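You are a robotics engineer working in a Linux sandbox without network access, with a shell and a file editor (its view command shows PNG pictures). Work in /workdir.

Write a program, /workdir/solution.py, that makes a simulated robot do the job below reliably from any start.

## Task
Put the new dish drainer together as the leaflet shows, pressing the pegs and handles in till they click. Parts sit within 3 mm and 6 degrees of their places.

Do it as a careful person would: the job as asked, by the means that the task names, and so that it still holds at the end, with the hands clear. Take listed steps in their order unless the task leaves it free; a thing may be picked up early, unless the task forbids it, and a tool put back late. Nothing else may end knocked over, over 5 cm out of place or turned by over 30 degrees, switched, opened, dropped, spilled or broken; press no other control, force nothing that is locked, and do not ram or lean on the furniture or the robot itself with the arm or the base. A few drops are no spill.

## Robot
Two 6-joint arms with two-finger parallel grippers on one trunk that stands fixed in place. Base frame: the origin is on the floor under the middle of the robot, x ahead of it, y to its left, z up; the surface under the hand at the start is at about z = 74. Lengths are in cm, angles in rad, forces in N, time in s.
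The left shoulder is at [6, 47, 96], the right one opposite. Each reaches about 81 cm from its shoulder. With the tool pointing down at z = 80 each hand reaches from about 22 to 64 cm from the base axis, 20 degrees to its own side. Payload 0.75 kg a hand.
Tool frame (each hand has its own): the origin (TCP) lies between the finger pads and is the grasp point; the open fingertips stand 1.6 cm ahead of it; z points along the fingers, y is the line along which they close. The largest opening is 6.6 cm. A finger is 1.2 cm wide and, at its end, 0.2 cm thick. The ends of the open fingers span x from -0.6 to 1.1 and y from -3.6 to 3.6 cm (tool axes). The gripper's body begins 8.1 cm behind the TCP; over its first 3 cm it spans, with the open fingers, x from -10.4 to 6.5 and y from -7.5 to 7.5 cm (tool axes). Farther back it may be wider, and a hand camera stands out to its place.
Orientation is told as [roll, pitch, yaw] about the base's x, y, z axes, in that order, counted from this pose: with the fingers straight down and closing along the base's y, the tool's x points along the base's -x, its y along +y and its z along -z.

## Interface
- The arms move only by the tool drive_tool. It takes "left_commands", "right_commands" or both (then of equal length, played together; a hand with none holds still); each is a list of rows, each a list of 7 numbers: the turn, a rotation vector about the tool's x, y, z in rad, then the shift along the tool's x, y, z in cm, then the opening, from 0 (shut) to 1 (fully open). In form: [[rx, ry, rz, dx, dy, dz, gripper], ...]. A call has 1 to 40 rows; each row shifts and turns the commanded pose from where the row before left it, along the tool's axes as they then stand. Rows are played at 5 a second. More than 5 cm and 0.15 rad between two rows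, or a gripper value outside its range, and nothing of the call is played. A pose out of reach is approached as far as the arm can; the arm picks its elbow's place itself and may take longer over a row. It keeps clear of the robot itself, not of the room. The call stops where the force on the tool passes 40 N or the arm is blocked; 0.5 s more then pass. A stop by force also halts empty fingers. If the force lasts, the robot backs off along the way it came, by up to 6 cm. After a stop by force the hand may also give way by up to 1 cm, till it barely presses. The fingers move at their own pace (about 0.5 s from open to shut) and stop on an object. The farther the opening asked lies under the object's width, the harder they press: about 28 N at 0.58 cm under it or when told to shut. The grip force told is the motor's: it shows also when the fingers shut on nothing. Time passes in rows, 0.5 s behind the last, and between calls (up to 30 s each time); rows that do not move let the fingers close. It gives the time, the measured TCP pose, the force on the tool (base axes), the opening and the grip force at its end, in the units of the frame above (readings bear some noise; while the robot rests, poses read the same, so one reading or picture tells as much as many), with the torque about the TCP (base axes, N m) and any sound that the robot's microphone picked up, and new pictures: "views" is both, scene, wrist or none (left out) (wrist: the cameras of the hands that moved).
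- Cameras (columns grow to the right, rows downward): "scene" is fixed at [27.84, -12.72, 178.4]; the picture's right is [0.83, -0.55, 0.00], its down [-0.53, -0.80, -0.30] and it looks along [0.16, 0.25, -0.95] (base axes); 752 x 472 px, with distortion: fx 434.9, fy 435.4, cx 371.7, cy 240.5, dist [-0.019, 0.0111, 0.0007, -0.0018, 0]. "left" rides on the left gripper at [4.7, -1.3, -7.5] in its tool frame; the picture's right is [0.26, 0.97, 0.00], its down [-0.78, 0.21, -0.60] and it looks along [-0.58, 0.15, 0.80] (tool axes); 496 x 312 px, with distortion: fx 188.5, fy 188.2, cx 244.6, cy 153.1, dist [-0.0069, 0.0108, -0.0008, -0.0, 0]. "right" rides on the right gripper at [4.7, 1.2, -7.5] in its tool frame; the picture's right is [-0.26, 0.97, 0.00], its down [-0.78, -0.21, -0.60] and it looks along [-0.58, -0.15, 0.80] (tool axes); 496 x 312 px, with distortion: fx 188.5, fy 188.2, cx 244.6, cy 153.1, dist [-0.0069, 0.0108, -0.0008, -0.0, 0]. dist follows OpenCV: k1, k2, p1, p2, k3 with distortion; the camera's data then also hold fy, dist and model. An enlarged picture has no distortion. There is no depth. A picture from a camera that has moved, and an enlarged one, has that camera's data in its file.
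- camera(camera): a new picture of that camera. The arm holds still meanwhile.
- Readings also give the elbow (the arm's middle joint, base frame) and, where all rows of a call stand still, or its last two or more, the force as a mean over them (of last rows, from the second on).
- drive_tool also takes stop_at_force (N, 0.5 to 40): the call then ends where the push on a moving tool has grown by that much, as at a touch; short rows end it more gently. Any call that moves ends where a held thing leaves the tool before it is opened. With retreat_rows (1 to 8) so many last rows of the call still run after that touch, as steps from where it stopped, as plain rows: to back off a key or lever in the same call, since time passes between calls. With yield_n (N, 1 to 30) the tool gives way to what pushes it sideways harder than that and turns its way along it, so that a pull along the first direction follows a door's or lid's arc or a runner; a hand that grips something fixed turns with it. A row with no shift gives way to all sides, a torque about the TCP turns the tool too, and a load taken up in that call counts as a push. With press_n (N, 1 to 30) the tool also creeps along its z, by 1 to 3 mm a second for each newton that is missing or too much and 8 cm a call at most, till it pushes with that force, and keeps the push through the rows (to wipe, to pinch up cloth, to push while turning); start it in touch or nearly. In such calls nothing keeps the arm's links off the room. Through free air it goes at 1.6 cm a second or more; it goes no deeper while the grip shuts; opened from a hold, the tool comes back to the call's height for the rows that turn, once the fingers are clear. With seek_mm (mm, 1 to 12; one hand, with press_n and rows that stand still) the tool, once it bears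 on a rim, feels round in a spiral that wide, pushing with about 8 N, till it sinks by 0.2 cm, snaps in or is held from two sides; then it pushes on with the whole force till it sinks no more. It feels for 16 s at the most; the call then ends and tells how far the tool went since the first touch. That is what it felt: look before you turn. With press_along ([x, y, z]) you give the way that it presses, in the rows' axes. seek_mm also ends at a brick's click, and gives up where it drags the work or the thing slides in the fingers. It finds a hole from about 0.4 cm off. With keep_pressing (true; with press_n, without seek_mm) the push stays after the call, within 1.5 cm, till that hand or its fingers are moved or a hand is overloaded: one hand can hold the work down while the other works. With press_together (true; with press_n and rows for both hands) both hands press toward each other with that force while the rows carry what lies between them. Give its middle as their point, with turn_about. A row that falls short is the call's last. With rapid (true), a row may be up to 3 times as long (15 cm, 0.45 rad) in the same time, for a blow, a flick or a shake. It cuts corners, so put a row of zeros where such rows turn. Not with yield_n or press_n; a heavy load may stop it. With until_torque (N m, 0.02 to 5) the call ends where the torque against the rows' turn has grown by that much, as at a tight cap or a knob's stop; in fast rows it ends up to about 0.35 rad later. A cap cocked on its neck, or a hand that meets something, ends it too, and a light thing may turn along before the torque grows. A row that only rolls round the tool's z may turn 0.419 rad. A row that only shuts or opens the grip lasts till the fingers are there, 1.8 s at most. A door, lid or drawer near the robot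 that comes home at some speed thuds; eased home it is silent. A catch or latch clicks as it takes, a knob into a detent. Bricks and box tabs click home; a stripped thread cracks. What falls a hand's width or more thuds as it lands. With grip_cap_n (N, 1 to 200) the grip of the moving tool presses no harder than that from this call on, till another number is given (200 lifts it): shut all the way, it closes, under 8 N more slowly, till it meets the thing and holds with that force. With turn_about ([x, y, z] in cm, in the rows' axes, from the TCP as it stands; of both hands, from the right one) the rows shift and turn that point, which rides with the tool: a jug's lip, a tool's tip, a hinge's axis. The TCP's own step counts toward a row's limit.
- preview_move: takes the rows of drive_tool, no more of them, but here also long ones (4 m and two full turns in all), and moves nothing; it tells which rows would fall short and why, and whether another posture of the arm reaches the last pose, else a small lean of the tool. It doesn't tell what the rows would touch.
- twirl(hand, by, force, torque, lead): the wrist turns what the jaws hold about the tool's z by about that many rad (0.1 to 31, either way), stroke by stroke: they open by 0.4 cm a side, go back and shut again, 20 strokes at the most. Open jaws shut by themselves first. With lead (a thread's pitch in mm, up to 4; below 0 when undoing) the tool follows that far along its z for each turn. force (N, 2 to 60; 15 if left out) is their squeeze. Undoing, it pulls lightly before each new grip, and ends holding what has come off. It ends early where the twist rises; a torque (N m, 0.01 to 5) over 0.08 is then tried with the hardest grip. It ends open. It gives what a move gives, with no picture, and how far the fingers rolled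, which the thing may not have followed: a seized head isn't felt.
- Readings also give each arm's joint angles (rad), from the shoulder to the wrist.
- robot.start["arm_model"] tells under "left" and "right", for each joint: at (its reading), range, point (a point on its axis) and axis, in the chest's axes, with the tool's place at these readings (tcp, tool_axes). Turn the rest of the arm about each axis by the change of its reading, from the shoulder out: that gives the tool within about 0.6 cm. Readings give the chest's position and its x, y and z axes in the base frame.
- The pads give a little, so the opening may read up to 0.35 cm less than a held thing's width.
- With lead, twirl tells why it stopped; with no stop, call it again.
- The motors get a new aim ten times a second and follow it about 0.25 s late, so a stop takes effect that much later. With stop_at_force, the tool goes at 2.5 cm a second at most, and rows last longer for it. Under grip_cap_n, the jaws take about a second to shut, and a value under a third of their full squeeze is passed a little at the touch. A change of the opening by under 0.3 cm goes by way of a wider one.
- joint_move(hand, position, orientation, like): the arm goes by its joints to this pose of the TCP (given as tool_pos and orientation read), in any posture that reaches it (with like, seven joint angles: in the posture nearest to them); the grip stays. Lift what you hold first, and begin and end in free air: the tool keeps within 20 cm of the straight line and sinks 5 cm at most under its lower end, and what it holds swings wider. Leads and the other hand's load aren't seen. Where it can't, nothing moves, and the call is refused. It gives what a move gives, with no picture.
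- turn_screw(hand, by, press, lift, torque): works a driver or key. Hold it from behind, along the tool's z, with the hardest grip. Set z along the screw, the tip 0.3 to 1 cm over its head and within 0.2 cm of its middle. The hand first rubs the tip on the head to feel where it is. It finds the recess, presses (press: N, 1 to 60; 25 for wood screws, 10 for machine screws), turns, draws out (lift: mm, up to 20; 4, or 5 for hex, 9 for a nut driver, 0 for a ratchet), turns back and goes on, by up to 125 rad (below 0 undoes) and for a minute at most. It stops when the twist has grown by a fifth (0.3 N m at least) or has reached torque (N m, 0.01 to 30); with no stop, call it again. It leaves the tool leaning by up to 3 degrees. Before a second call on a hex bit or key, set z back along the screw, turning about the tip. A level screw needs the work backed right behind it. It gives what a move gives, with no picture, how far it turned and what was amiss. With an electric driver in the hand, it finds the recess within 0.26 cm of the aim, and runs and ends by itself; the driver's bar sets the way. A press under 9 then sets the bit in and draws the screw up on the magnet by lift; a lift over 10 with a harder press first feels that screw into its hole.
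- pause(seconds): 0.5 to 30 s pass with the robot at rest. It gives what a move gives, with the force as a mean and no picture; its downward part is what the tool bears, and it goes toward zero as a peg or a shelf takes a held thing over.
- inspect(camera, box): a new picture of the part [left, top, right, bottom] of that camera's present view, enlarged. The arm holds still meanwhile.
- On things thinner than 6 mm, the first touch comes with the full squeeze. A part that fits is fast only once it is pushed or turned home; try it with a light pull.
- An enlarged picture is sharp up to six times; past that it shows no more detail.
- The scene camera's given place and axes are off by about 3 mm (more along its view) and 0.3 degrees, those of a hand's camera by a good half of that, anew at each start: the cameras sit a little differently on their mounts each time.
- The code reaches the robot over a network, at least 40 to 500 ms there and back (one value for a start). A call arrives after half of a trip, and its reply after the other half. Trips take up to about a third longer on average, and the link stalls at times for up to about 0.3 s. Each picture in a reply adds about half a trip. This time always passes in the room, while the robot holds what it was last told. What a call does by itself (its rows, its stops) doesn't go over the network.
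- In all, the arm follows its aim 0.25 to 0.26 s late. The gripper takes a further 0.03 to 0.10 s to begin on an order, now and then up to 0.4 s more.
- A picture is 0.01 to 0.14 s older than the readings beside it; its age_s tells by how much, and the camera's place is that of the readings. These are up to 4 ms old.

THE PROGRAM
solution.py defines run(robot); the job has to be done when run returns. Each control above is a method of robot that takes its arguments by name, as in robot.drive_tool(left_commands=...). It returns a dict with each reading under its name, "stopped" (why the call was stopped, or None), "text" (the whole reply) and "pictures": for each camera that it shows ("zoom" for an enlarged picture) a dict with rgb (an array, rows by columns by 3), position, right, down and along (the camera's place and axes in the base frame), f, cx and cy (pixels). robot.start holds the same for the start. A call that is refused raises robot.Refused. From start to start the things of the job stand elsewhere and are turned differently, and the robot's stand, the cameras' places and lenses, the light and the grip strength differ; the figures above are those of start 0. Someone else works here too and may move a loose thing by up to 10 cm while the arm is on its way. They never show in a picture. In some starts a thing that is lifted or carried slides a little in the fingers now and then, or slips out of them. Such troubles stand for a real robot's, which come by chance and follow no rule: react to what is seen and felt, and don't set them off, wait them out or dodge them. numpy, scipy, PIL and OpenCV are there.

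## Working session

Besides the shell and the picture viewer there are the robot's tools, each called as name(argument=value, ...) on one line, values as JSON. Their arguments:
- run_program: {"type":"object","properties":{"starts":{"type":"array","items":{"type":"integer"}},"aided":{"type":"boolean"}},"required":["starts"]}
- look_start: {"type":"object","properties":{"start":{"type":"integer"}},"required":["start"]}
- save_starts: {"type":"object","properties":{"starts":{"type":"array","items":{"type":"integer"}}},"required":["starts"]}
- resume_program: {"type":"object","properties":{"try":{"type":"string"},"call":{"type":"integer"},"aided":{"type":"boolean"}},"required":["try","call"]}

Start 0 reads:
time: 0.0
left_tool_pos: [36.32, 30.69, 103.61]
left_orientation: [0.009, 0.011, -0.002]
left_force: [0.0, 0.3, 0.3]
left_wrist_torque: [0.03, -0.01, 0.01]
left_opening: 6.61
left_grip_force: 0.0
left_joint angles: [0.496, -0.037, 0.0, 1.696, -0.003, 1.497, 0.494]
left_elbow: [10.19, 44.9, 126.29]
right_tool_pos: [35.0, -3.57, 98.75]
right_orientation: [-0.014, 0.009, 0.007]
right_force: [-0.5, 0.3, -0.2]
right_wrist_torque: [-0.01, 0.04, 0.02]
right_opening: 6.58
right_grip_force: 0.0
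right_joint angles: [0.981, 0.637, 0.0, 0.862, 0.0, 1.658, 0.974]
right_elbow: [18.55, -27.96, 116.78]
chest position: [-0.01, 0.03, 95.99]
chest axes: [[1.0, 0.0004, 0.0], [-0.0004, 1.0, 0.0], [0.0, 0.0, 1.0]]
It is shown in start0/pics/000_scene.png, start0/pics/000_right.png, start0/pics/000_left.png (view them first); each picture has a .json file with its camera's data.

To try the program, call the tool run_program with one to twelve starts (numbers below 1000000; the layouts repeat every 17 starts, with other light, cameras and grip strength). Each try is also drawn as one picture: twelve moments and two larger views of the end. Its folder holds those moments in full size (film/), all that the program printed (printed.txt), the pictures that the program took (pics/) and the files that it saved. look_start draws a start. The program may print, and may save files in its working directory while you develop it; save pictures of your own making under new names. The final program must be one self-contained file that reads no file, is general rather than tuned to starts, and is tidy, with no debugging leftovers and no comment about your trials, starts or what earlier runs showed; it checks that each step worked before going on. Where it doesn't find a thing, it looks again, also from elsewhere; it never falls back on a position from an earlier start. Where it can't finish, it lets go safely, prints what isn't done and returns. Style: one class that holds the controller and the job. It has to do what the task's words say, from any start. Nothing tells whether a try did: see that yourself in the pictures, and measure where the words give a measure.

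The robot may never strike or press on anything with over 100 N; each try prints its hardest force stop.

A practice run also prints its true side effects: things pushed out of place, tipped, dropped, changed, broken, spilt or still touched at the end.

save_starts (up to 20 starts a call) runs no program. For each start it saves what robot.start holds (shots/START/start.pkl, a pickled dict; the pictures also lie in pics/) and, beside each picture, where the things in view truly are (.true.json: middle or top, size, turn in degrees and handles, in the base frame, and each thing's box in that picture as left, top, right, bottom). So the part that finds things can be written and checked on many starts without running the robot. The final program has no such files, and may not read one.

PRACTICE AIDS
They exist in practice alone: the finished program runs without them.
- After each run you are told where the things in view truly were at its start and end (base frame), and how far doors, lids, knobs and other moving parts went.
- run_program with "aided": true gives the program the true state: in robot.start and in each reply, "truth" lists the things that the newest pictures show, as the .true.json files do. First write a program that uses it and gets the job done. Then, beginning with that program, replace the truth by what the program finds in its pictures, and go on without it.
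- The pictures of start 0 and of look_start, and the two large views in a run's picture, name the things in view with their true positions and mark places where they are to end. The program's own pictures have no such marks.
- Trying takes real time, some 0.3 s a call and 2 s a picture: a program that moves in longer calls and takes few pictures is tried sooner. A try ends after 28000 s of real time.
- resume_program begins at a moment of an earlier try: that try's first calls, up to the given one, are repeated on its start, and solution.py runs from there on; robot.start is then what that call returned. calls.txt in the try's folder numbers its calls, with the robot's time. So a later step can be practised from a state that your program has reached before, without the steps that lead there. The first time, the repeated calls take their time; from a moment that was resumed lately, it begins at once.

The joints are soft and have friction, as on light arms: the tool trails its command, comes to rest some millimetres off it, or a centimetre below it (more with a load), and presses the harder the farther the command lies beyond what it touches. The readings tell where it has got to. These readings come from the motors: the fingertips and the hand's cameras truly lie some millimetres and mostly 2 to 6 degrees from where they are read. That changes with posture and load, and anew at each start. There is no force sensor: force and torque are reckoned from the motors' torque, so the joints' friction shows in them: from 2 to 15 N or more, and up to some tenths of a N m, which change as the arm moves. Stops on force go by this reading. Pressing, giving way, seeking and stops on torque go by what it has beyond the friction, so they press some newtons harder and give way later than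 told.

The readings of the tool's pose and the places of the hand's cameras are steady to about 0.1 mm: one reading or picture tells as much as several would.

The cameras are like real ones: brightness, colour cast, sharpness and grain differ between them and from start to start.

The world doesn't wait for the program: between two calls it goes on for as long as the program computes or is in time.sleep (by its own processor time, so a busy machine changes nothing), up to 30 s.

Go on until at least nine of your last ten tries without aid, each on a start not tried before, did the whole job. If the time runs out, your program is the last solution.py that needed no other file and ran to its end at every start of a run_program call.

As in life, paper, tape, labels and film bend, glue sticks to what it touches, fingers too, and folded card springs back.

```bash
cd /workdir; ls -laR . | head -50; for f in start0/pics/*.json; do echo $f; cat $f; echo; done
```

```text
.:
total 16
drwxr-xr-x  4 agent agent 4096 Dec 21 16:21 .
drwxr-xr-x 22 root  root  4096 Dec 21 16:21 ..
drwxr-xr-x  2 agent agent 4096 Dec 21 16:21 pics
drwxr-xr-x  3 agent agent 4096 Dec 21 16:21 start0

./pics:
total 8
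drwxr-xr-x 2 agent agent 4096 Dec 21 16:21 .
drwxr-xr-x 4 agent agent 4096 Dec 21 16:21 ..

./start0:
total 12
drwxr-xr-x 3 agent agent 4096 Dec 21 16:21 .
drwxr-xr-x 4 agent agent 4096 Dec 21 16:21 ..
drwxr-xr-x 2 agent agent 4096 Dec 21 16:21 pics

./start0/pics:
total 980
drwxr-xr-x 2 agent agent   4096 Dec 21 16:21 .
drwxr-xr-x 3 agent agent   4096 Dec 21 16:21 ..
-rw-r--r-- 1 agent agent    273 Jan  1  1970 000_left.json
-rw-r--r-- 1 agent agent 217246 Jan  1  1970 000_left.png
-rw-r--r-- 1 agent agent    272 Jan  1  1970 000_right.json
-rw-r--r-- 1 agent agent 228060 Jan  1  1970 000_right.png
-rw-r--r-- 1 agent agent    274 Jan  1  1970 000_scene.json
-rw-r--r-- 1 agent agent 528869 Jan  1  1970 000_scene.png
start0/pics/000_left.json
{"position": [31.71, 29.36, 111.12], "right": [-0.2532, 0.9674, 0.0092], "down": [0.7815, 0.1988, 0.5914], "along": [0.5703, 0.1569, -0.8063], "f": 188.5, "cx": 244.6, "cy": 153.1, "fy": 188.2, "dist": [-0.0069, 0.0108, -0.0008, -0.0, 0], "model": "radial", "age_s": 0.052}
start0/pics/000_right.json
{"position": [30.36, -2.35, 106.33], "right": [0.25, 0.9681, -0.0166], "down": [0.7813, -0.1915, 0.5941], "along": [0.572, -0.1615, -0.8042], "f": 188.5, "cx": 244.6, "cy": 153.1, "fy": 188.2, "dist": [-0.0069, 0.0108, -0.0008, -0.0, 0], "model": "radial", "age_s": 0.039}
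start0/pics/000_scene.json
{"position": [27.84, -12.72, 178.4], "right": [0.8334, -0.5526, 0.0], "down": [-0.5276, -0.7957, -0.2974], "along": [0.1644, 0.2479, -0.9547], "f": 434.9, "cx": 371.7, "cy": 240.5, "fy": 435.4, "dist": [-0.019, 0.0111, 0.0007, -0.0018, 0], "model": "radial", "age_s": 0.039}
```

View /workdir/start0/pics/000_scene.png

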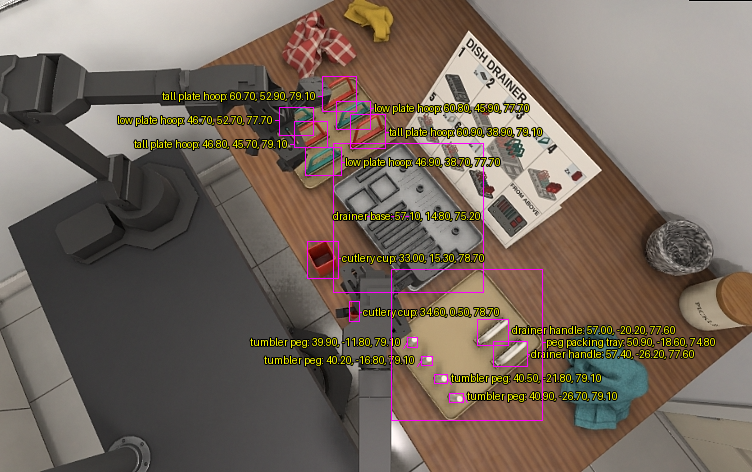

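View /workdir/start0/pics/000_right.png

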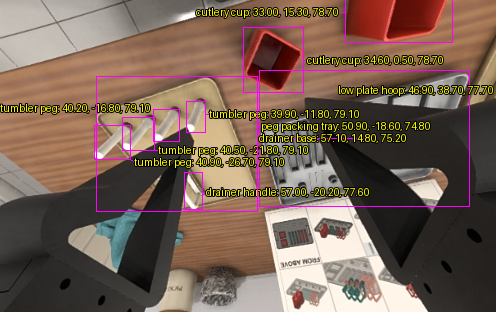

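View /workdir/start0/pics/000_left.png

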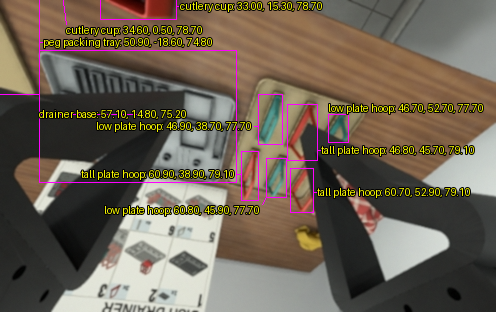

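save_starts(starts=[0,1,2,3,4,5,6,7,8,9,10,11,12,13,14,15,16])

```text
shots/0: start.pkl, pics/000_scene.true.json, pics/000_right.true.json, pics/000_left.true.json
shots/1: start.pkl, pics/000_scene.true.json, pics/000_right.true.json, pics/000_left.true.json
shots/2: start.pkl, pics/000_scene.true.json, pics/000_right.true.json, pics/000_left.true.json
shots/3: start.pkl, pics/000_scene.true.json, pics/000_right.true.json, pics/000_left.true.json
shots/4: start.pkl, pics/000_scene.true.json, pics/000_right.true.json, pics/000_left.true.json
shots/5: start.pkl, pics/000_scene.true.json, pics/000_right.true.json, pics/000_left.true.json
shots/6: start.pkl, pics/000_scene.true.json, pics/000_right.true.json, pics/000_left.true.json
shots/7: start.pkl, pics/000_scene.true.json, pics/000_right.true.json, pics/000_left.true.json
shots/8: start.pkl, pics/000_scene.true.json, pics/000_right.true.json, pics/000_left.true.json
shots/9: start.pkl, pics/000_scene.true.json, pics/000_right.true.json, pics/000_left.true.json
shots/10: start.pkl, pics/000_scene.true.json, pics/000_right.true.json, pics/000_left.true.json
shots/11: start.pkl, pics/000_scene.true.json, pics/000_right.true.json, pics/000_left.true.json
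shots/12: start.pkl, pics/000_scene.true.json, pics/000_right.true.json, pics/000_left.true.json
shots/13: start.pkl, pics/000_scene.true.json, pics/000_right.true.json, pics/000_left.true.json
shots/14: start.pkl, pics/000_scene.true.json, pics/000_right.true.json, pics/000_left.true.json
shots/15: start.pkl, pics/000_scene.true.json, pics/000_right.true.json, pics/000_left.true.json
shots/16: start.pkl, pics/000_scene.true.json, pics/000_right.true.json, pics/000_left.true.json
```

```bash
cd /workdir; nproc; free -g; python3 -c "import cv2, scipy, numpy; print(cv2.__version__, scipy.__version__, numpy.__version__)"; python3 --version; pip list 2>/dev/null | head -60
```

```text
2
               total        used        free      shared  buff/cache   available
Mem:               3           0           3           0           0           3
Swap:              0           0           0
4.12.0 1.16.1 2.3.5
Python 3.13.15
```

```bash
cd /workdir; ls shots/0 shots/0/pics; cat shots/0/pics/000_scene.true.json; python3 -c "
import pickle
s=pickle.load(open('shots/0/start.pkl','rb'))
for k,v in s.items():
    if k=='pictures':
        for c,p in v.items():
            print(c,{kk:(vv.shape if hasattr(vv,'shape') and vv.ndim==3 else vv) for kk,vv in p.items()})
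    else: print(k,':',v)
"
```

```text
shots/0:
pics
start.pkl

shots/0/pics:
000_left.json
000_left.png
000_left.true.json
000_right.json
000_right.png
000_right.true.json
000_scene.json
000_scene.png
000_scene.true.json
{"time_s": 0.0, "things": [{"name": "drainer base", "centre": [57.1, 14.8, 75.2], "size": [34.0, 23.0, 2.4], "yaw": 93.0, "tilt": 0, "foot_top_z": [74.0, 76.4], "box": [333, 143, 483, 292]}, {"name": "tall plate hoop", "centre": [60.7, 52.9, 79.1], "size": [1.2, 10.4, 9.3], "yaw": -89.0, "tilt": 0, "foot_top_z": [74.4, 83.7], "box": [322, 76, 356, 111]}, {"name": "tall plate hoop", "centre": [46.8, 45.7, 79.1], "size": [1.2, 10.4, 9.3], "yaw": -89.0, "tilt": 0, "foot_top_z": [74.4, 83.7], "box": [294, 121, 327, 147]}, {"name": "tall plate hoop", "centre": [60.9, 38.9, 79.1], "size": [1.2, 10.4, 9.3], "yaw": -89.0, "tilt": 0, "foot_top_z": [74.4, 83.7], "box": [350, 114, 385, 148]}, {"name": "low plate hoop", "centre": [46.7, 52.7, 77.7], "size": [1.2, 10.4, 6.5], "yaw": -89.0, "tilt": 0, "foot_top_z": [74.4, 80.9], "box": [279, 107, 313, 135]}, {"name": "low plate hoop", "centre": [60.8, 45.9, 77.7], "size": [1.2, 10.4, 6.5], "yaw": -89.0, "tilt": 0, "foot_top_z": [74.4, 80.9], "box": [336, 101, 370, 129]}, {"name": "low plate hoop", "centre": [46.9, 38.7, 77.7], "size": [1.2, 10.4, 6.5], "yaw": -89.0, "tilt": 0, "foot_top_z": [74.4, 80.9], "box": [305, 147, 341, 175]}, {"name": "cutlery cup", "centre": [34.6, 0.5, 78.7], "size": [5.2, 5.2, 9.5], "yaw": -128.0, "tilt": 0, "foot_top_z": [74.0, 83.5], "box": [349, 301, 359, 321]}, {"name": "cutlery cup", "centre": [33.0, 15.3, 78.7], "size": [5.2, 5.2, 9.5], "yaw": -95.0, "tilt": 0, "foot_top_z": [74.0, 83.5], "box": [307, 241, 338, 278]}, {"name": "tumbler peg", "centre": [39.9, -11.8, 79.1], "size": [1.8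, 1.8, 9.4], "yaw": 94.0, "tilt": 0, "foot_top_z": [74.4, 83.8], "box": [407, 337, 417, 347]}, {"name": "tumbler peg", "centre": [40.2, -16.8, 79.1], "size": [1.8, 1.8, 9.4], "yaw": 94.0, "tilt": 0, "foot_top_z": [74.4, 83.8], "box": [421, 356, 432, 365]}, {"name": "tumbler peg", "centre": [40.5, -21.8, 79.1], "size": [1.8, 1.8, 9.4], "yaw": 94.0, "tilt": 0, "foot_top_z": [74.4, 83.8], "box": [434, 374, 447, 383]}, {"name": "tumbler peg", "centre": [40.9, -26.7, 79.1], "size": [1.8, 1.8, 9.4], "yaw": 94.0, "tilt": 0, "foot_top_z": [74.4, 83.8], "box": [449, 393, 463, 402]}, {"name": "drainer handle", "centre": [57.0, -20.2, 77.6], "size": [1.2, 8.0, 6.5], "yaw": -86.0, "tilt": 0, "foot_top_z": [74.4, 80.9], "box": [477, 319, 508, 345]}, {"name": "drainer handle", "centre": [57.4, -26.2, 77.6], "size": [1.2, 8.0, 6.5], "yaw": -86.0, "tilt": 0, "foot_top_z": [74.4, 80.9], "box": [493, 341, 527, 366]}, {"name": "peg packing tray", "centre": [50.9, -18.6, 74.8], "size": [23.0, 29.0, 1.6], "yaw": -86.0, "tilt": 0, "foot_top_z": [74.0, 75.6], "box": [391, 269, 542, 420]}]}stopped : None
text : time: 0.0
left_tool_pos: [36.32, 30.69, 103.61]
left_orientation: [0.009, 0.011, -0.002]
left_force: [0.0, 0.3, 0.3]
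left_wrist_torque: [0.03, -0.01, 0.01]
left_opening: 6.61
left_grip_force: 0.0
left_joint angles: [0.496, -0.037, 0.0, 1.696, -0.003, 1.497, 0.494]
left_elbow: [10.19, 44.9, 126.29]
right_tool_pos: [35.0, -3.57, 98.75]
right_orientation: [-0.014, 0.009, 0.007]
right_force: [-0.5, 0.3, -0.2]
right_wrist_torque: [-0.01, 0.04, 0.02]
right_opening: 6.58
right_grip_force: 0.0
right_joint angles: [0.981, 0.637, 0.0, 0.862, 0.0, 1.658, 0.974]
right_elbow: [18.55, -27.96, 116.78]
chest position: [-0.01, 0.03, 95.99]
chest axes: [[1.0, 0.0004, 0.0], [-0.0004, 1.0, 0.0], [0.0, 0.0, 1.0]]
time : 0.0
left_tool_pos : [36.32, 30.69, 103.61]
left_orientation : [0.009, 0.011, -0.002]
left_force : [0.0, 0.3, 0.3]
left_wrist_torque : [0.03, -0.01, 0.01]
left_opening : 6.61
left_grip_force : 0.0
left_joint angles : [0.496, -0.037, 0.0, 1.696, -0.003, 1.497, 0.494]
left_elbow : [10.19, 44.9, 126.29]
right_tool_pos : [35.0, -3.57, 98.75]
right_orientation : [-0.014, 0.009, 0.007]
right_force : [-0.5, 0.3, -0.2]
right_wrist_torque : [-0.01, 0.04, 0.02]
right_opening : 6.58
right_grip_force : 0.0
right_joint angles : [0.981, 0.637, 0.0, 0.862, 0.0, 1.658, 0.974]
right_elbow : [18.55, -27.96, 116.78]
chest position : [-0.01, 0.03, 95.99]
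chest axes : [[1.0, 0.0004, 0.0], [-0.0004, 1.0, 0.0], [0.0, 0.0, 1.0]]
scene {'position': array([ 27.84, -12.72, 178.4 ]), 'right': array([ 0.8334, -0.5526,  0.    ]), 'down': array([-0.5276, -0.7957, -0.2974]), 'along': array([ 0.1644,  0.2479, -0.9547]), 'f': 434.9, 'cx': 371.7, 'cy': 240.5, 'fy': 435.4, 'dist': array([-0.019 ,  0.0111,  0.0007, -0.0018,  0.    ]), 'model': 'radial', 'age_s': 0.039, 'rgb': (472, 752, 3)}
right {'position': array([ 30.36,  -2.35, 106.33]), 'right': array([ 0.25  ,  0.9681, -0.0166]), 'down': array([ 0.7813, -0.1915,  0.5941]), 'along': array([ 0.572 , -0.1615, -0.8042]), 'f': 188.5, 'cx': 244.6, 'cy': 153.1, 'fy': 188.2, 'dist': array([-0.0069,  0.0108, -0.0008, -0.    ,  0.    ]), 'model': 'radial', 'age_s': 0.039, 'rgb': (312, 496, 3)}
left {'position': array([ 31.71,  29.36, 111.12]), 'right': array([-0.2532,  0.9674,  0.0092]), 'down': array([0.7815, 0.1988, 0.5914]), 'along': array([ 0.5703,  0.1569, -0.8063]), 'f': 188.5, 'cx': 244.6, 'cy': 153.1, 'fy': 188.2, 'dist': array([-0.0069,  0.0108, -0.0008, -0.    ,  0.    ]), 'model': 'radial', 'age_s': 0.052, 'rgb': (312, 496, 3)}
arm_model : {'left': {'at': [0.49567, -0.03735, 0.0, 1.69576, -0.00262, 1.49714, 0.4934], 'range': [[-3.05433, 3.05433], [-1.81514, 1.22173], [0.0, 0.0], [0.03491, 3.10669], [-3.05433, 3.05433], [-1.8326, 2.19911], [-3.05433, 3.05433]], 'point': [[6.0, 47.0, -4.8], [6.0, 47.0, 0.0], [6.0, 47.0, 0.0], [10.25, 44.7, 30.2], [27.78, 35.23, 28.45], [36.54, 30.49, 27.58], [36.42, 30.58, 17.1]], 'axis': [[0.0, 0.0, -1.0], [0.4756, 0.8797, 0.0], [0.0, 0.0, 0.0], [0.4756, 0.8797, 0.0], [-0.8763, 0.4738, 0.0875], [0.4758, 0.8796, 0.0027], [0.011, -0.009, 0.9999]], 'slides': [False, False, False, False, False, False, False], 'tcp': [36.33, 30.67, 7.6], 'tool_axes': [[-0.9999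, 0.0017, 0.0102], [0.0018, 1.0, 0.009], [-0.0102, 0.009, -0.9999]]}, 'right': {'at': [0.9814, 0.63635, 0.0, 0.86289, 0.00052, 1.65894, 0.9732], 'range': [[-3.05433, 3.05433], [-1.81514, 1.22173], [0.0, 0.0], [0.03491, 3.10669], [-3.05433, 3.05433], [-1.8326, 2.19911], [-3.05433, 3.05433]], 'point': [[6.0, -47.0, -4.81], [6.0, -47.0, 0.0], [6.0, -47.0, 0.0], [18.57, -28.2, 20.59], [29.66, -11.62, 22.02], [35.21, -3.33, 22.74], [35.11, -3.47, 12.27]], 'axis': [[0.0, 0.0, 1.0], [-0.8313, 0.5559, 0.0], [0.0, 0.0, 0.0], [-0.8313, 0.5559, 0.0], [0.5545, 0.8291, 0.0716], [-0.8313, 0.5559, 0.0005], [-0.0096, -0.0134, -0.9999]], 'slides': [False, False, False, False, False, False, False], 'tcp': [35.02, -3.59, 2.77], 'tool_axes': [[-0.9999, -0.0074, 0.0089], [-0.0075, 0.9999, -0.0133], [-0.0088, -0.0134, -0.9999]]}}
```

View /workdir/shots/0/pics/000_scene.png

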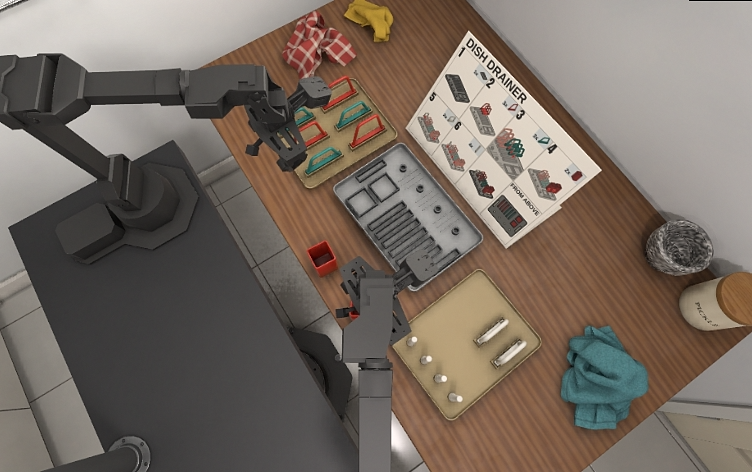

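```bash
cd /workdir; python3 -c "
import cv2,numpy as np
ims=[cv2.imread(f'shots/{i}/pics/000_scene.png') for i in range(17)]
for i,im in enumerate(ims): cv2.putText(im,str(i),(10,30),0,1,(0,255,255),2)
for k in range(3):
    sub=ims[k*6:(k+1)*6]
    while len(sub)<6: sub.append(np.zeros_like(ims[0]))
    m=np.vstack([np.hstack(sub[r*2:r*2+2]) for r in range(3)])
    cv2.imwrite(f'm{k}.png',m)
"
python3 -c "
import json,pickle
for i in range(17):
    t=json.load(open(f'/workdir/shots/{i}/pics/000_scene.true.json'))['things']
    s=pickle.load(open(f'/workdir/shots/{i}/start.pkl','rb'))
    print(i,'cam',s['pictures']['scene']['position'],s['pictures']['scene']['f'],'L',s['left_tool_pos'],'R',s['right_tool_pos'],'chest',s['chest position'])
    for x in t: print('   ',x['name'][:18],x['centre'],x['size'],x['yaw']) if i<3 or x['name'] in ('drainer base','peg packing tray','cutlery cup') or 'tray' in x['name'] else None
"

```

```text
0 cam [ 27.84 -12.72 178.4 ] 434.9 L [36.32, 30.69, 103.61] R [35.0, -3.57, 98.75] chest [-0.01, 0.03, 95.99]
    drainer base [57.1, 14.8, 75.2] [34.0, 23.0, 2.4] 93.0
    tall plate hoop [60.7, 52.9, 79.1] [1.2, 10.4, 9.3] -89.0
    tall plate hoop [46.8, 45.7, 79.1] [1.2, 10.4, 9.3] -89.0
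    tall plate hoop [60.9, 38.9, 79.1] [1.2, 10.4, 9.3] -89.0
    low plate hoop [46.7, 52.7, 77.7] [1.2, 10.4, 6.5] -89.0
    low plate hoop [60.8, 45.9, 77.7] [1.2, 10.4, 6.5] -89.0
    low plate hoop [46.9, 38.7, 77.7] [1.2, 10.4, 6.5] -89.0
    cutlery cup [34.6, 0.5, 78.7] [5.2, 5.2, 9.5] -128.0
    cutlery cup [33.0, 15.3, 78.7] [5.2, 5.2, 9.5] -95.0
    tumbler peg [39.9, -11.8, 79.1] [1.8, 1.8, 9.4] 94.0
    tumbler peg [40.2, -16.8, 79.1] [1.8, 1.8, 9.4] 94.0
    tumbler peg [40.5, -21.8, 79.1] [1.8, 1.8, 9.4] 94.0
    tumbler peg [40.9, -26.7, 79.1] [1.8, 1.8, 9.4] 94.0
    drainer handle [57.0, -20.2, 77.6] [1.2, 8.0, 6.5] -86.0
    drainer handle [57.4, -26.2, 77.6] [1.2, 8.0, 6.5] -86.0
    peg packing tray [50.9, -18.6, 74.8] [23.0, 29.0, 1.6] -86.0
1 cam [ 10.91 -53.28 153.89] 464.7 L [32.51, 13.89, 101.66] R [36.5, -20.18, 97.48] chest [0.0, -0.01, 96.0]
    drainer base [53.2, 4.8, 75.2] [34.0, 23.0, 2.4] 178.0
    tall plate hoop [64.2, 38.8, 79.1] [1.2, 10.4, 9.3] -86.0
    tall plate hoop [50.7, 30.9, 79.1] [1.2, 10.4, 9.3] -86.0
    tall plate hoop [65.2, 24.9, 79.1] [1.2, 10.4, 9.3] -86.0
    low plate hoop [50.2, 37.8, 77.7] [1.2, 10.4, 6.5] -86.0
    low plate hoop [64.7, 31.9, 77.7] [1.2, 10.4, 6.5] -86.0
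    low plate hoop [51.2, 23.9, 77.7] [1.2, 10.4, 6.5] -86.0
    cutlery cup [38.5, -26.5, 78.7] [5.2, 5.2, 9.5] -86.0
    cutlery cup [37.4, -36.1, 78.7] [5.2, 5.2, 9.5] 14.0
    tumbler peg [47.2, -23.6, 79.1] [1.8, 1.8, 9.4] 91.0
    tumbler peg [47.3, -28.6, 79.1] [1.8, 1.8, 9.4] 91.0
    tumbler peg [47.4, -33.6, 79.1] [1.8, 1.8, 9.4] 91.0
    tumbler peg [47.4, -38.6, 79.1] [1.8, 1.8, 9.4] 91.0
    drainer handle [63.8, -32.9, 77.6] [1.2, 8.0, 6.5] -89.0
    drainer handle [63.9, -38.9, 77.6] [1.2, 8.0, 6.5] -89.0
    peg packing tray [57.8, -30.9, 74.8] [23.0, 29.0, 1.6] -89.0
2 cam [ 32.03  46.22 176.64] 467.4 L [38.95, 36.06, 105.1] R [28.24, -5.76, 105.96] chest [0.0, -0.02, 96.0]
    drainer base [52.5, 14.1, 75.2] [34.0, 23.0, 2.4] -88.0
    tall plate hoop [60.0, 55.0, 79.1] [1.2, 10.4, 9.3] -88.0
    tall plate hoop [46.3, 47.5, 79.1] [1.2, 10.4, 9.3] -88.0
    tall plate hoop [60.6, 41.0, 79.1] [1.2, 10.4, 9.3] -88.0
    low plate hoop [46.1, 54.5, 77.7] [1.2, 10.4, 6.5] -88.0
    low plate hoop [60.3, 48.0, 77.7] [1.2, 10.4, 6.5] -88.0
    low plate hoop [46.6, 40.5, 77.7] [1.2, 10.4, 6.5] -88.0
    cutlery cup [58.1, -12.7, 79.1] [5.2, 5.2, 9.5] -60.0
    cutlery cup [34.1, 2.3, 78.7] [5.2, 5.2, 9.5] -104.0
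    tumbler peg [40.5, -9.8, 79.1] [1.8, 1.8, 9.4] 91.0
    tumbler peg [40.5, -14.8, 79.1] [1.8, 1.8, 9.4] 91.0
    tumbler peg [40.6, -19.8, 79.1] [1.8, 1.8, 9.4] 91.0
    tumbler peg [40.7, -24.8, 79.1] [1.8, 1.8, 9.4] 91.0
    drainer handle [57.1, -19.0, 77.6] [1.2, 8.0, 6.5] -89.0
    drainer handle [57.2, -25.0, 77.6] [1.2, 8.0, 6.5] -89.0
    hoop packing tray [53.3, 47.7, 74.8] [23.0, 29.0, 1.6] -88.0
3 cam [ 22.68  19.33 177.35] 462.5 L [34.17, 8.6, 101.0] R [36.43, -25.33, 106.28] chest [-0.0, 0.0, 96.0]
    drainer base [47.3, -3.9, 75.2] [34.0, 23.0, 2.4] -89.0
    cutlery cup [54.6, -31.5, 79.1] [5.2, 5.2, 9.5] -89.0
    cutlery cup [30.3, -12.7, 78.7] [5.2, 5.2, 9.5] -110.0
    hoop packing tray [47.5, 26.9, 74.8] [23.0, 29.0, 1.6] -90.0
4 cam [ 23.13 -37.61 190.94] 543.1 L [43.93, 38.18, 105.99] R [37.36, -65.16, 102.05] chest [-0.01, -0.0, 96.01]
    drainer base [56.6, 14.3, 75.2] [34.0, 23.0, 2.4] -93.0
    cutlery cup [54.8, -34.0, 78.7] [5.2, 5.2, 9.5] -57.0
    cutlery cup [38.7, 13.3, 78.7] [5.2, 5.2, 9.5] -132.0
    hoop packing tray [54.8, 45.1, 74.8] [23.0, 29.0, 1.6] -90.0
5 cam [ 18.04 -23.67 212.29] 624.7 L [33.78, 10.04, 98.87] R [31.68, -15.64, 102.18] chest [-0.01, -0.01, 96.0]
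    drainer base [51.8, 0.1, 75.2] [34.0, 23.0, 2.4] 85.0
    cutlery cup [52.4, -29.6, 79.1] [5.2, 5.2, 9.5] 19.0
    cutlery cup [37.7, -37.4, 78.7] [5.2, 5.2, 9.5] -14.0
    hoop packing tray [57.3, 32.9, 74.8] [23.0, 29.0, 1.6] -88.0
6 cam [-17.43  75.93 184.32] 624.7 L [38.22, 24.01, 101.28] R [28.17, -5.99, 105.11] chest [0.01, 0.0, 96.01]
    drainer base [52.3, 10.8, 75.2] [34.0, 23.0, 2.4] -94.0
    cutlery cup [64.6, -20.7, 78.7] [5.2, 5.2, 9.5] -37.0
    cutlery cup [29.6, -3.1, 78.7] [5.2, 5.2, 9.5] 63.0
    hoop packing tray [46.6, 42.7, 74.8] [23.0, 29.0, 1.6] -93.0
7 cam [ 12.05  15.15 216.8 ] 624.7 L [34.26, 28.51, 98.68] R [28.74, -1.81, 103.86] chest [-0.01, -0.01, 95.98]
    drainer base [54.2, 14.2, 75.2] [34.0, 23.0, 2.4] -89.0
    cutlery cup [38.3, -33.6, 78.7] [5.2, 5.2, 9.5] 113.0
    cutlery cup [35.0, 6.0, 78.7] [5.2, 5.2, 9.5] 37.0
    hoop packing tray [51.7, 45.5, 74.8] [23.0, 29.0, 1.6] -94.0
8 cam [ 20.96  -8.55 182.87] 498.6 L [38.1, 27.65, 103.51] R [27.64, -8.2, 104.44] chest [0.01, -0.01, 96.0]
    drainer base [48.6, 10.2, 75.2] [34.0, 23.0, 2.4] 157.0
    cutlery cup [47.0, -24.5, 79.1] [5.2, 5.2, 9.5] 180.0
    cutlery cup [53.1, -39.2, 78.7] [5.2, 5.2, 9.5] -65.0
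    hoop packing tray [50.9, 41.1, 74.8] [23.0, 29.0, 1.6] -88.0
9 cam [ 22.24   4.88 185.58] 555.1 L [30.33, 18.2, 107.99] R [33.22, -11.52, 101.05] chest [0.0, -0.0, 96.01]
    drainer base [48.3, 4.7, 75.2] [34.0, 23.0, 2.4] -86.0
    cutlery cup [29.9, -5.2, 78.7] [5.2, 5.2, 9.5] 101.0
    cutlery cup [39.7, -44.3, 78.7] [5.2, 5.2, 9.5] 19.0
    peg packing tray [45.5, -26.5, 74.8] [23.0, 29.0, 1.6] -90.0
10 cam [ 32.7  -20.48 179.37] 426.5 L [37.85, 17.52, 99.52] R [37.29, -18.69, 102.37] chest [-0.03, -0.0, 95.98]
    drainer base [55.5, -0.3, 75.2] [34.0, 23.0, 2.4] -89.0
    cutlery cup [46.9, -36.4, 79.1] [5.2, 5.2, 9.5] -11.0
    cutlery cup [34.9, -5.4, 78.7] [5.2, 5.2, 9.5] 138.0
    hoop packing tray [53.4, 31.6, 74.8] [23.0, 29.0, 1.6] -88.0
11 cam [ 16.69  20.49 175.91] 530.0 L [33.98, 9.13, 98.9] R [35.19, -22.52, 106.88] chest [-0.0, 0.01, 96.0]
    drainer base [49.1, -4.7, 75.2] [34.0, 23.0, 2.4] -86.0
    cutlery cup [29.3, -7.4, 78.7] [5.2, 5.2, 9.5] 164.0
    cutlery cup [50.1, -30.3, 79.1] [5.2, 5.2, 9.5] -19.0
    hoop packing tray [47.8, 26.6, 74.8] [23.0, 29.0, 1.6] -89.0
12 cam [ 22.3   -9.08 182.85] 480.4 L [38.74, 15.29, 95.08] R [33.71, -10.24, 102.7] chest [-0.01, 0.0, 96.01]
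    drainer base [44.5, 1.2, 75.2] [34.0, 23.0, 2.4] 1.0
    cutlery cup [43.9, -21.4, 79.1] [5.2, 5.2, 9.5] 42.0
    cutlery cup [33.0, -44.8, 78.7] [5.2, 5.2, 9.5] 95.0
    hoop packing tray [46.3, 35.1, 74.8] [23.0, 29.0, 1.6] -93.0
13 cam [ 13.66  19.14 175.15] 495.7 L [33.56, 10.83, 98.52] R [40.29, -30.1, 104.8] chest [-0.01, 0.01, 96.01]
    drainer base [42.1, -4.7, 75.2] [34.0, 23.0, 2.4] -94.0
    cutlery cup [55.6, -33.5, 79.1] [5.2, 5.2, 9.5] 102.0
    cutlery cup [43.4, -38.2, 79.1] [5.2, 5.2, 9.5] -112.0
    hoop packing tray [47.2, 26.2, 74.8] [23.0, 29.0, 1.6] -91.0
14 cam [  8.78 -10.47 211.2 ] 624.7 L [27.09, 10.02, 106.26] R [33.36, -11.37, 103.68] chest [-0.01, 0.0, 96.01]
    drainer base [47.7, 7.7, 75.2] [34.0, 23.0, 2.4] -173.0
    cutlery cup [50.4, -25.6, 79.1] [5.2, 5.2, 9.5] 10.0
    cutlery cup [42.3, -10.6, 78.7] [5.2, 5.2, 9.5] -14.0
    peg packing tray [50.5, -28.6, 74.8] [23.0, 29.0, 1.6] -88.0
15 cam [  8.79 -16.32 217.52] 624.7 L [33.55, 10.83, 101.79] R [32.51, -13.68, 99.64] chest [-0.01, -0.01, 96.02]
    drainer base [50.8, 0.3, 75.2] [34.0, 23.0, 2.4] -84.0
    cutlery cup [42.3, -29.2, 79.1] [5.2, 5.2, 9.5] -99.0
    cutlery cup [32.2, -47.4, 78.7] [5.2, 5.2, 9.5] -147.0
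    peg packing tray [45.5, -31.5, 74.8] [23.0, 29.0, 1.6] -90.0
16 cam [ 15.41   9.65 193.58] 597.4 L [31.1, 16.77, 104.68] R [36.41, -66.34, 94.15] chest [-0.01, -0.01, 95.99]
    drainer base [49.1, 11.0, 75.2] [34.0, 23.0, 2.4] -87.0
    cutlery cup [55.0, -15.0, 79.1] [5.2, 5.2, 9.5] -90.0
    cutlery cup [34.4, -39.3, 78.7] [5.2, 5.2, 9.5] 34.0
```

View /workdir/m0.png

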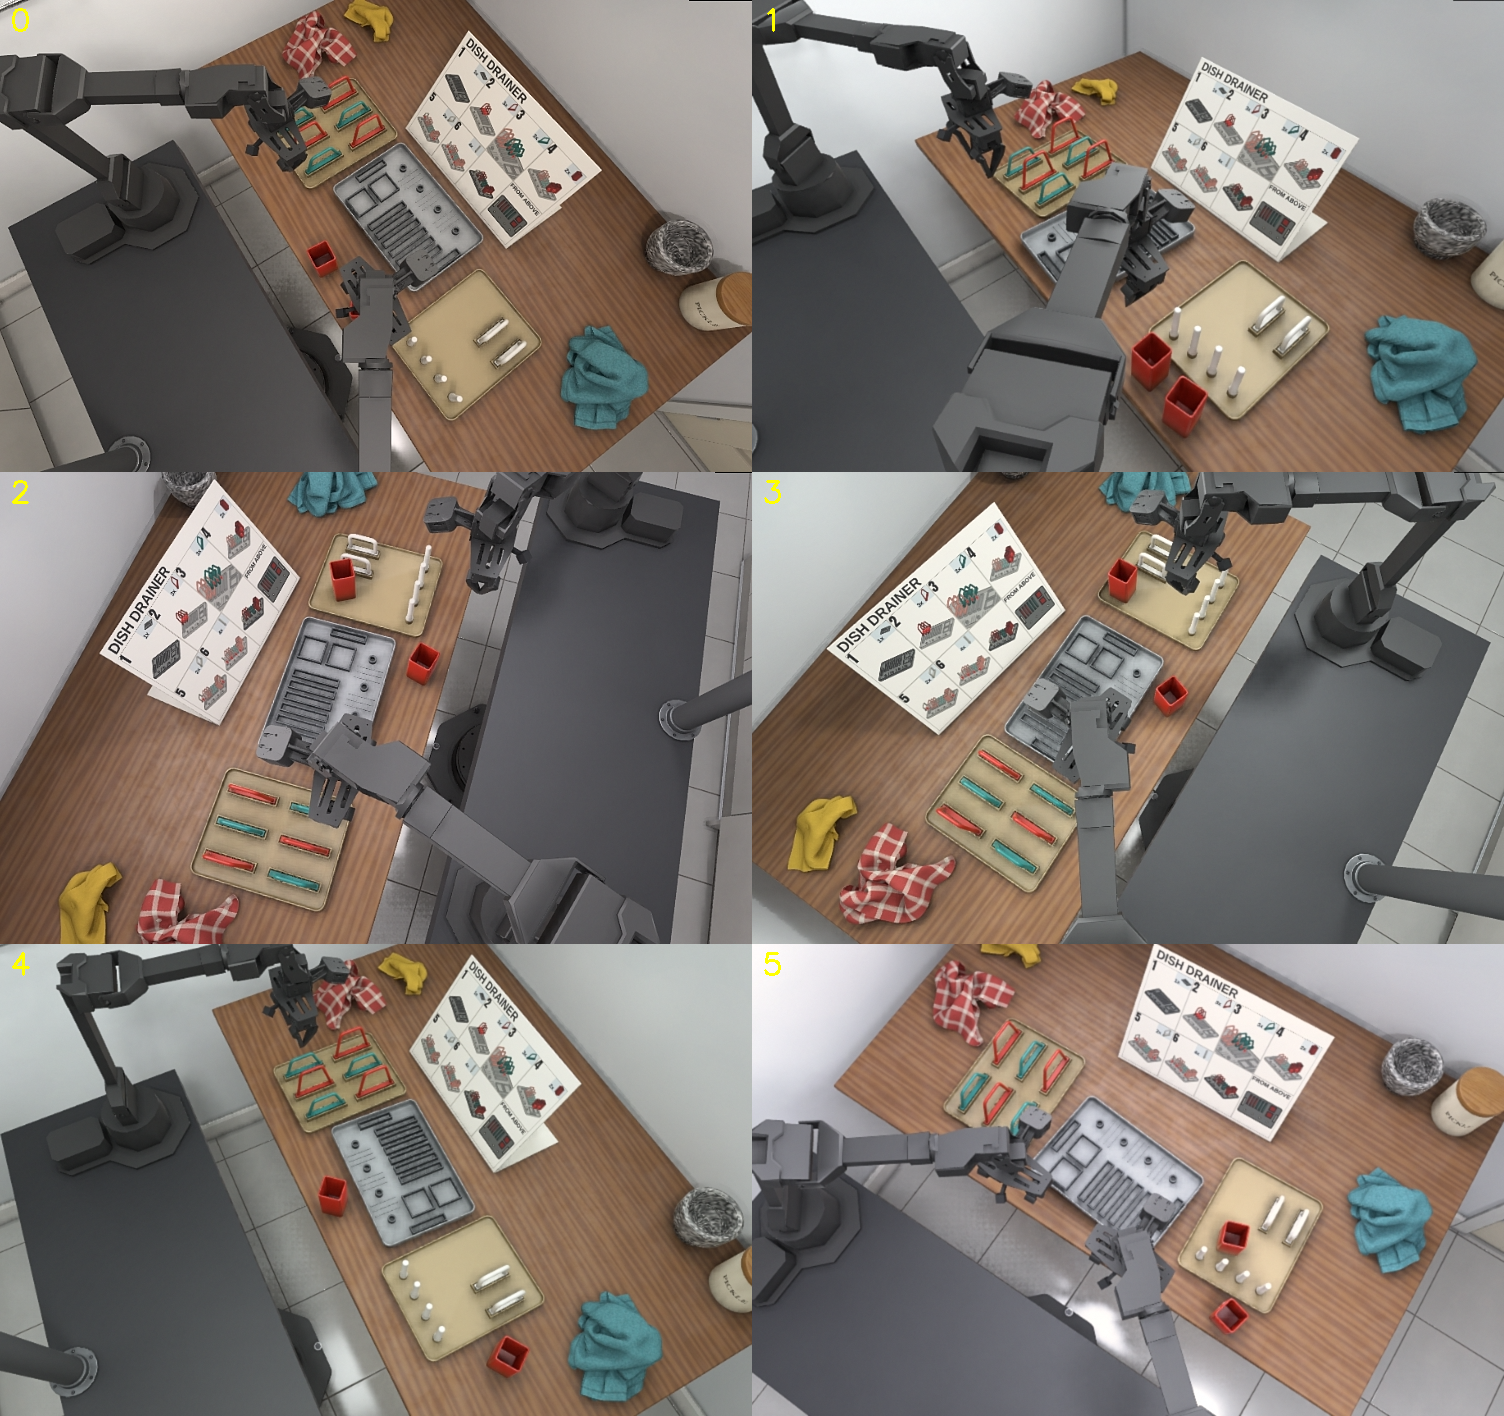

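View /workdir/m1.png

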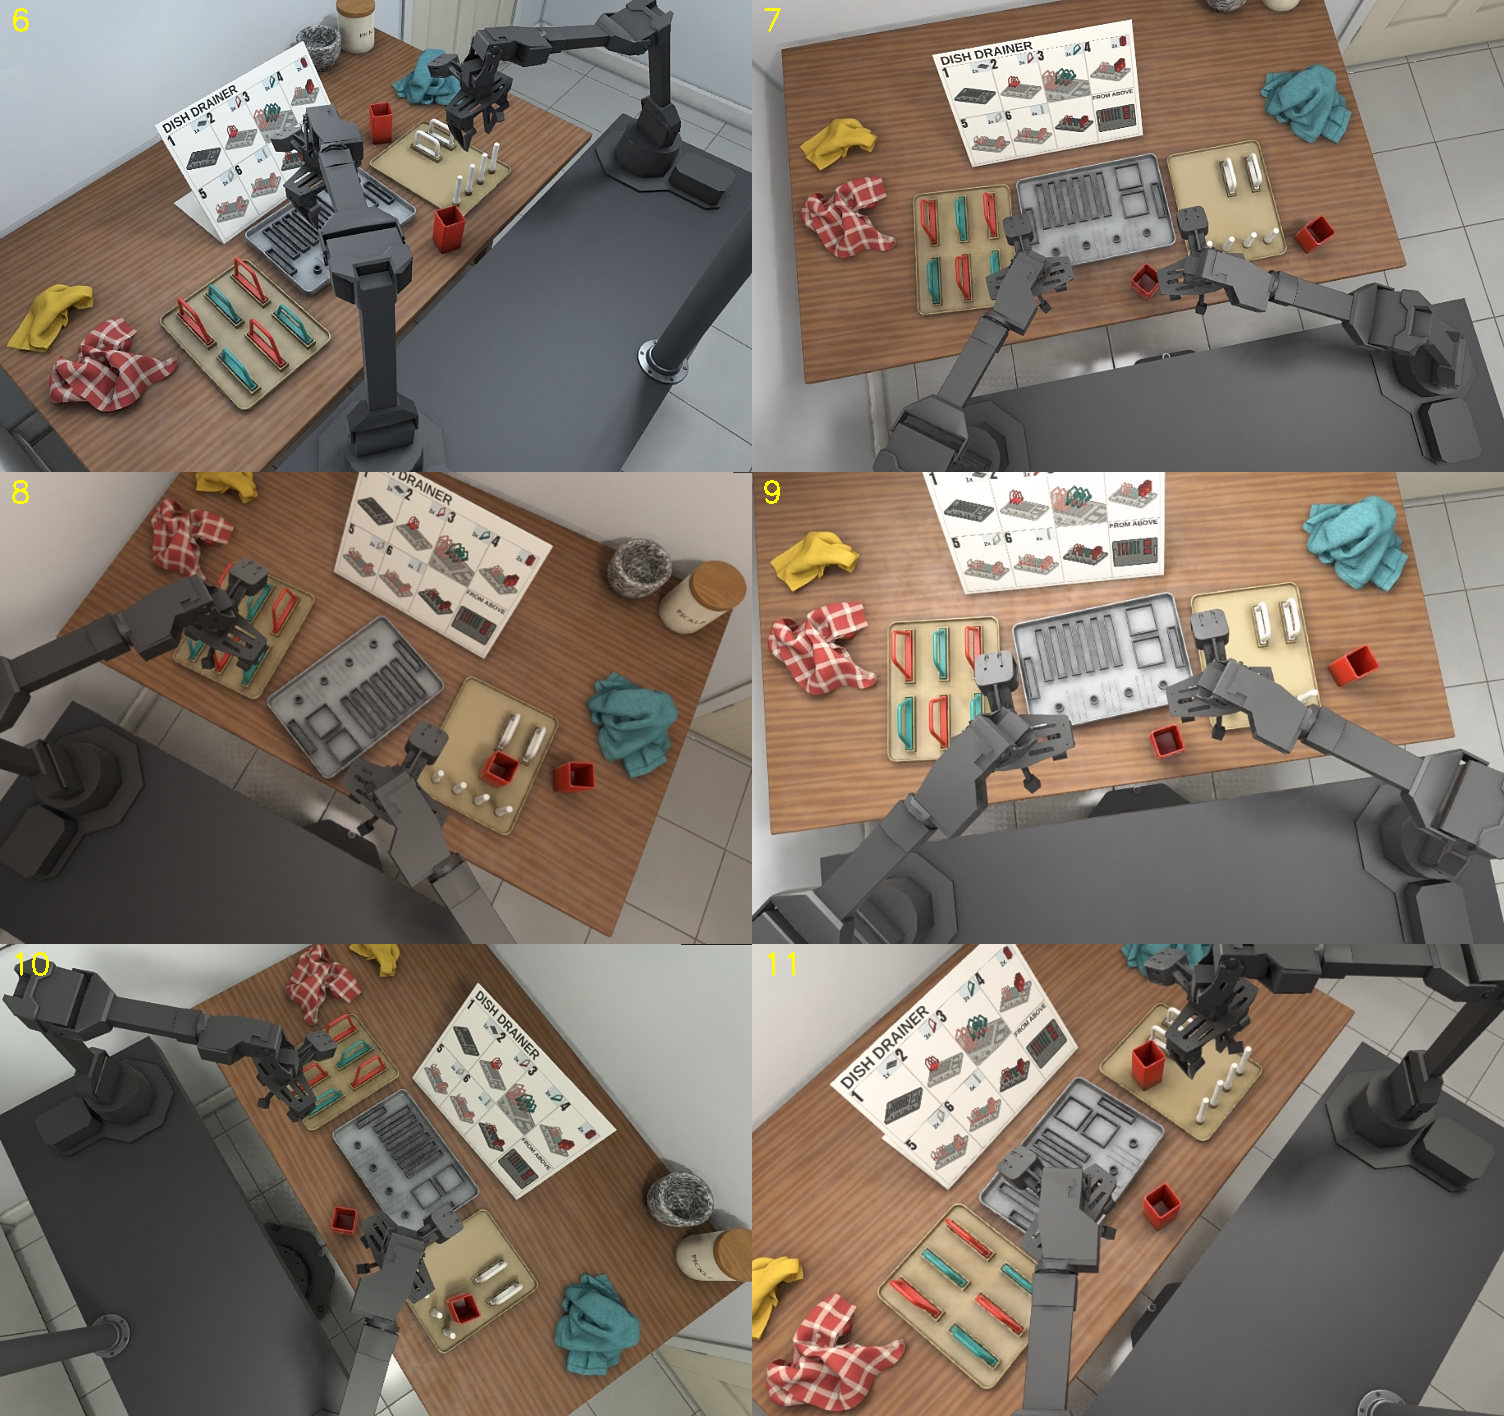

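View /workdir/m2.png

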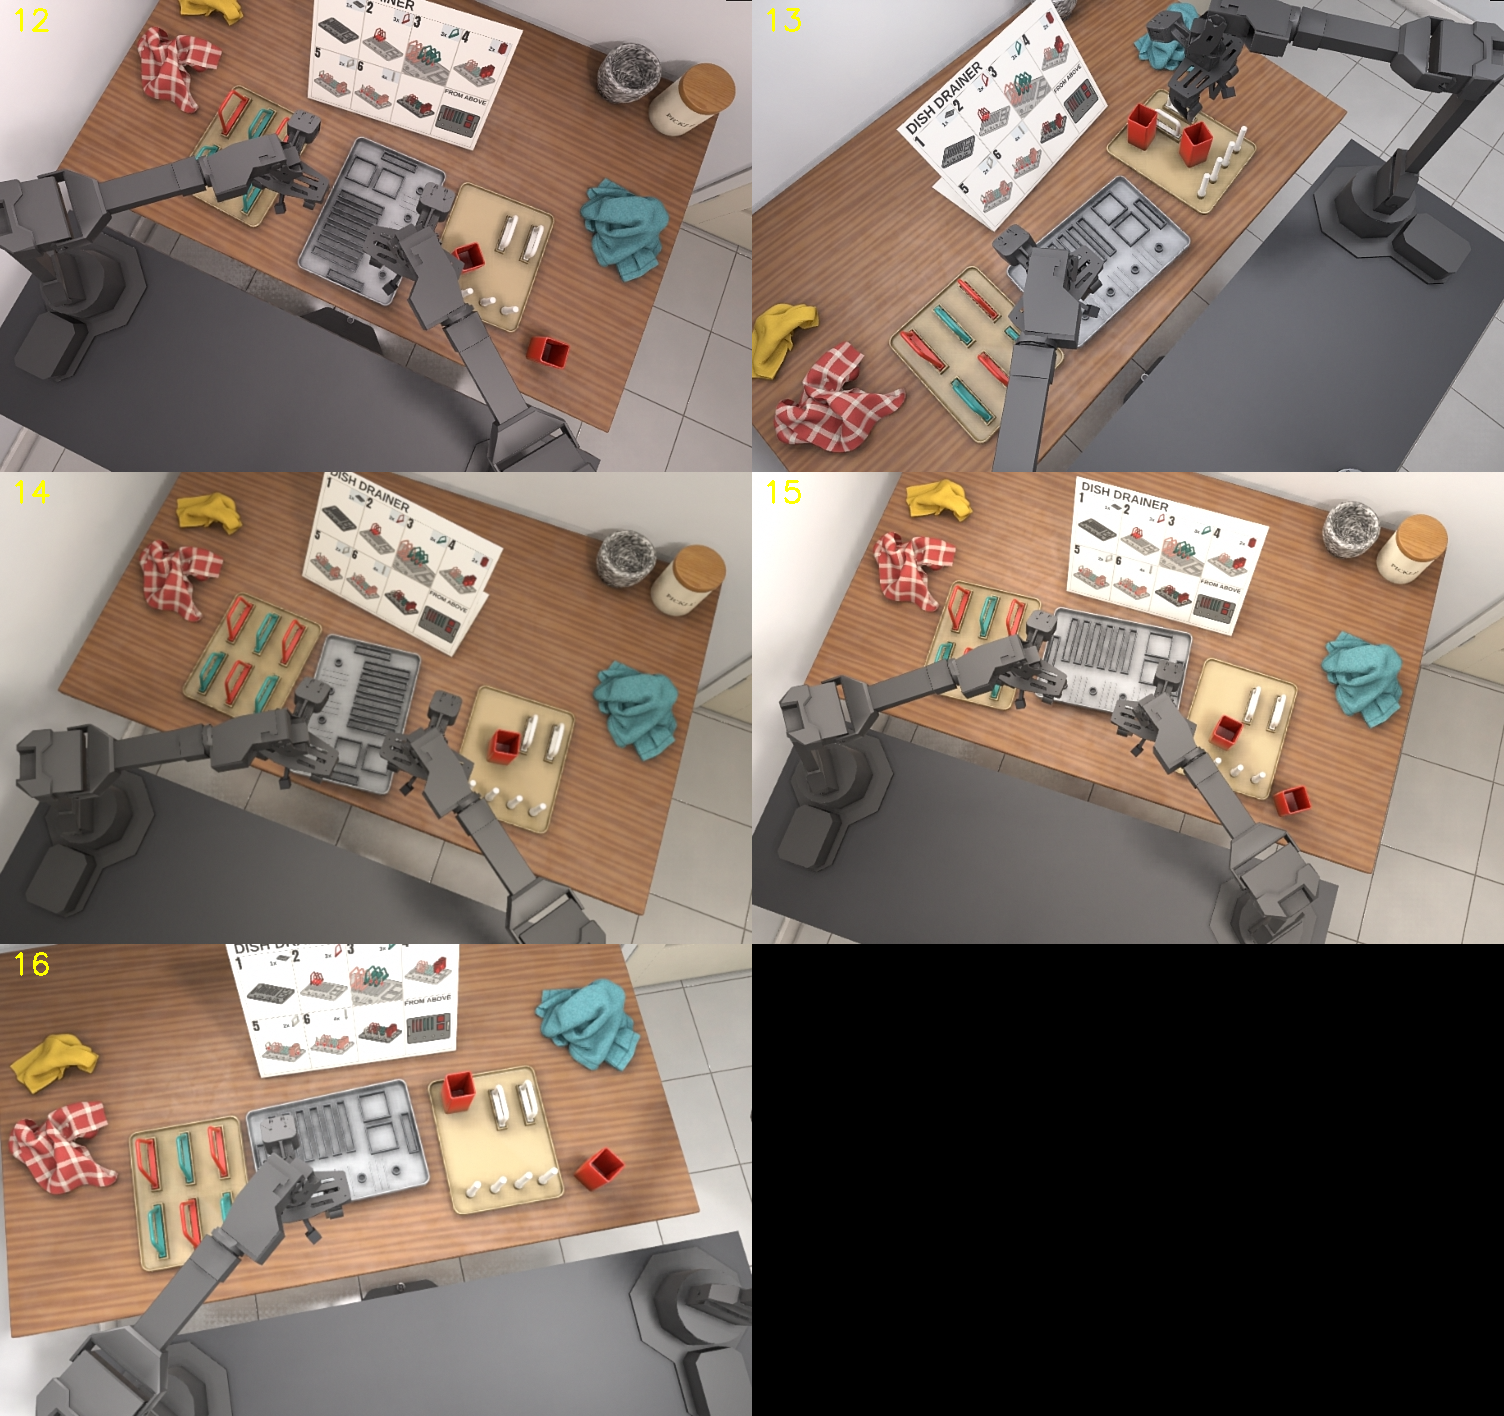

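```bash
cd /workdir; cat > solution.py <<'EOF'
import numpy as np, cv2, pickle
def run(robot):
    boxes={'leaf':[170,10,400,175],'l1':[180,50,290,120],'l2':[280,30,390,110],'l3':[200,100,300,170],'l4':[290,80,400,150],
           'base':[255,140,435,270],'peg':[410,130,590,270],'hoop':[150,175,290,320], 'above':[335,85,395,145]}
    for k,b in boxes.items():
        r=robot.inspect(camera='scene',box=b)
        p=r['pictures']['zoom']
        print(k,p['rgb'].shape,{kk:v for kk,v in p.items() if kk!='rgb'})
        print(r['text'][:300])
        cv2.imwrite(f'z_{k}.png',p['rgb'][:,:,::-1])
    print(r.keys())
    print(r.get('truth'))
EOF
```

```text
(no output)
```

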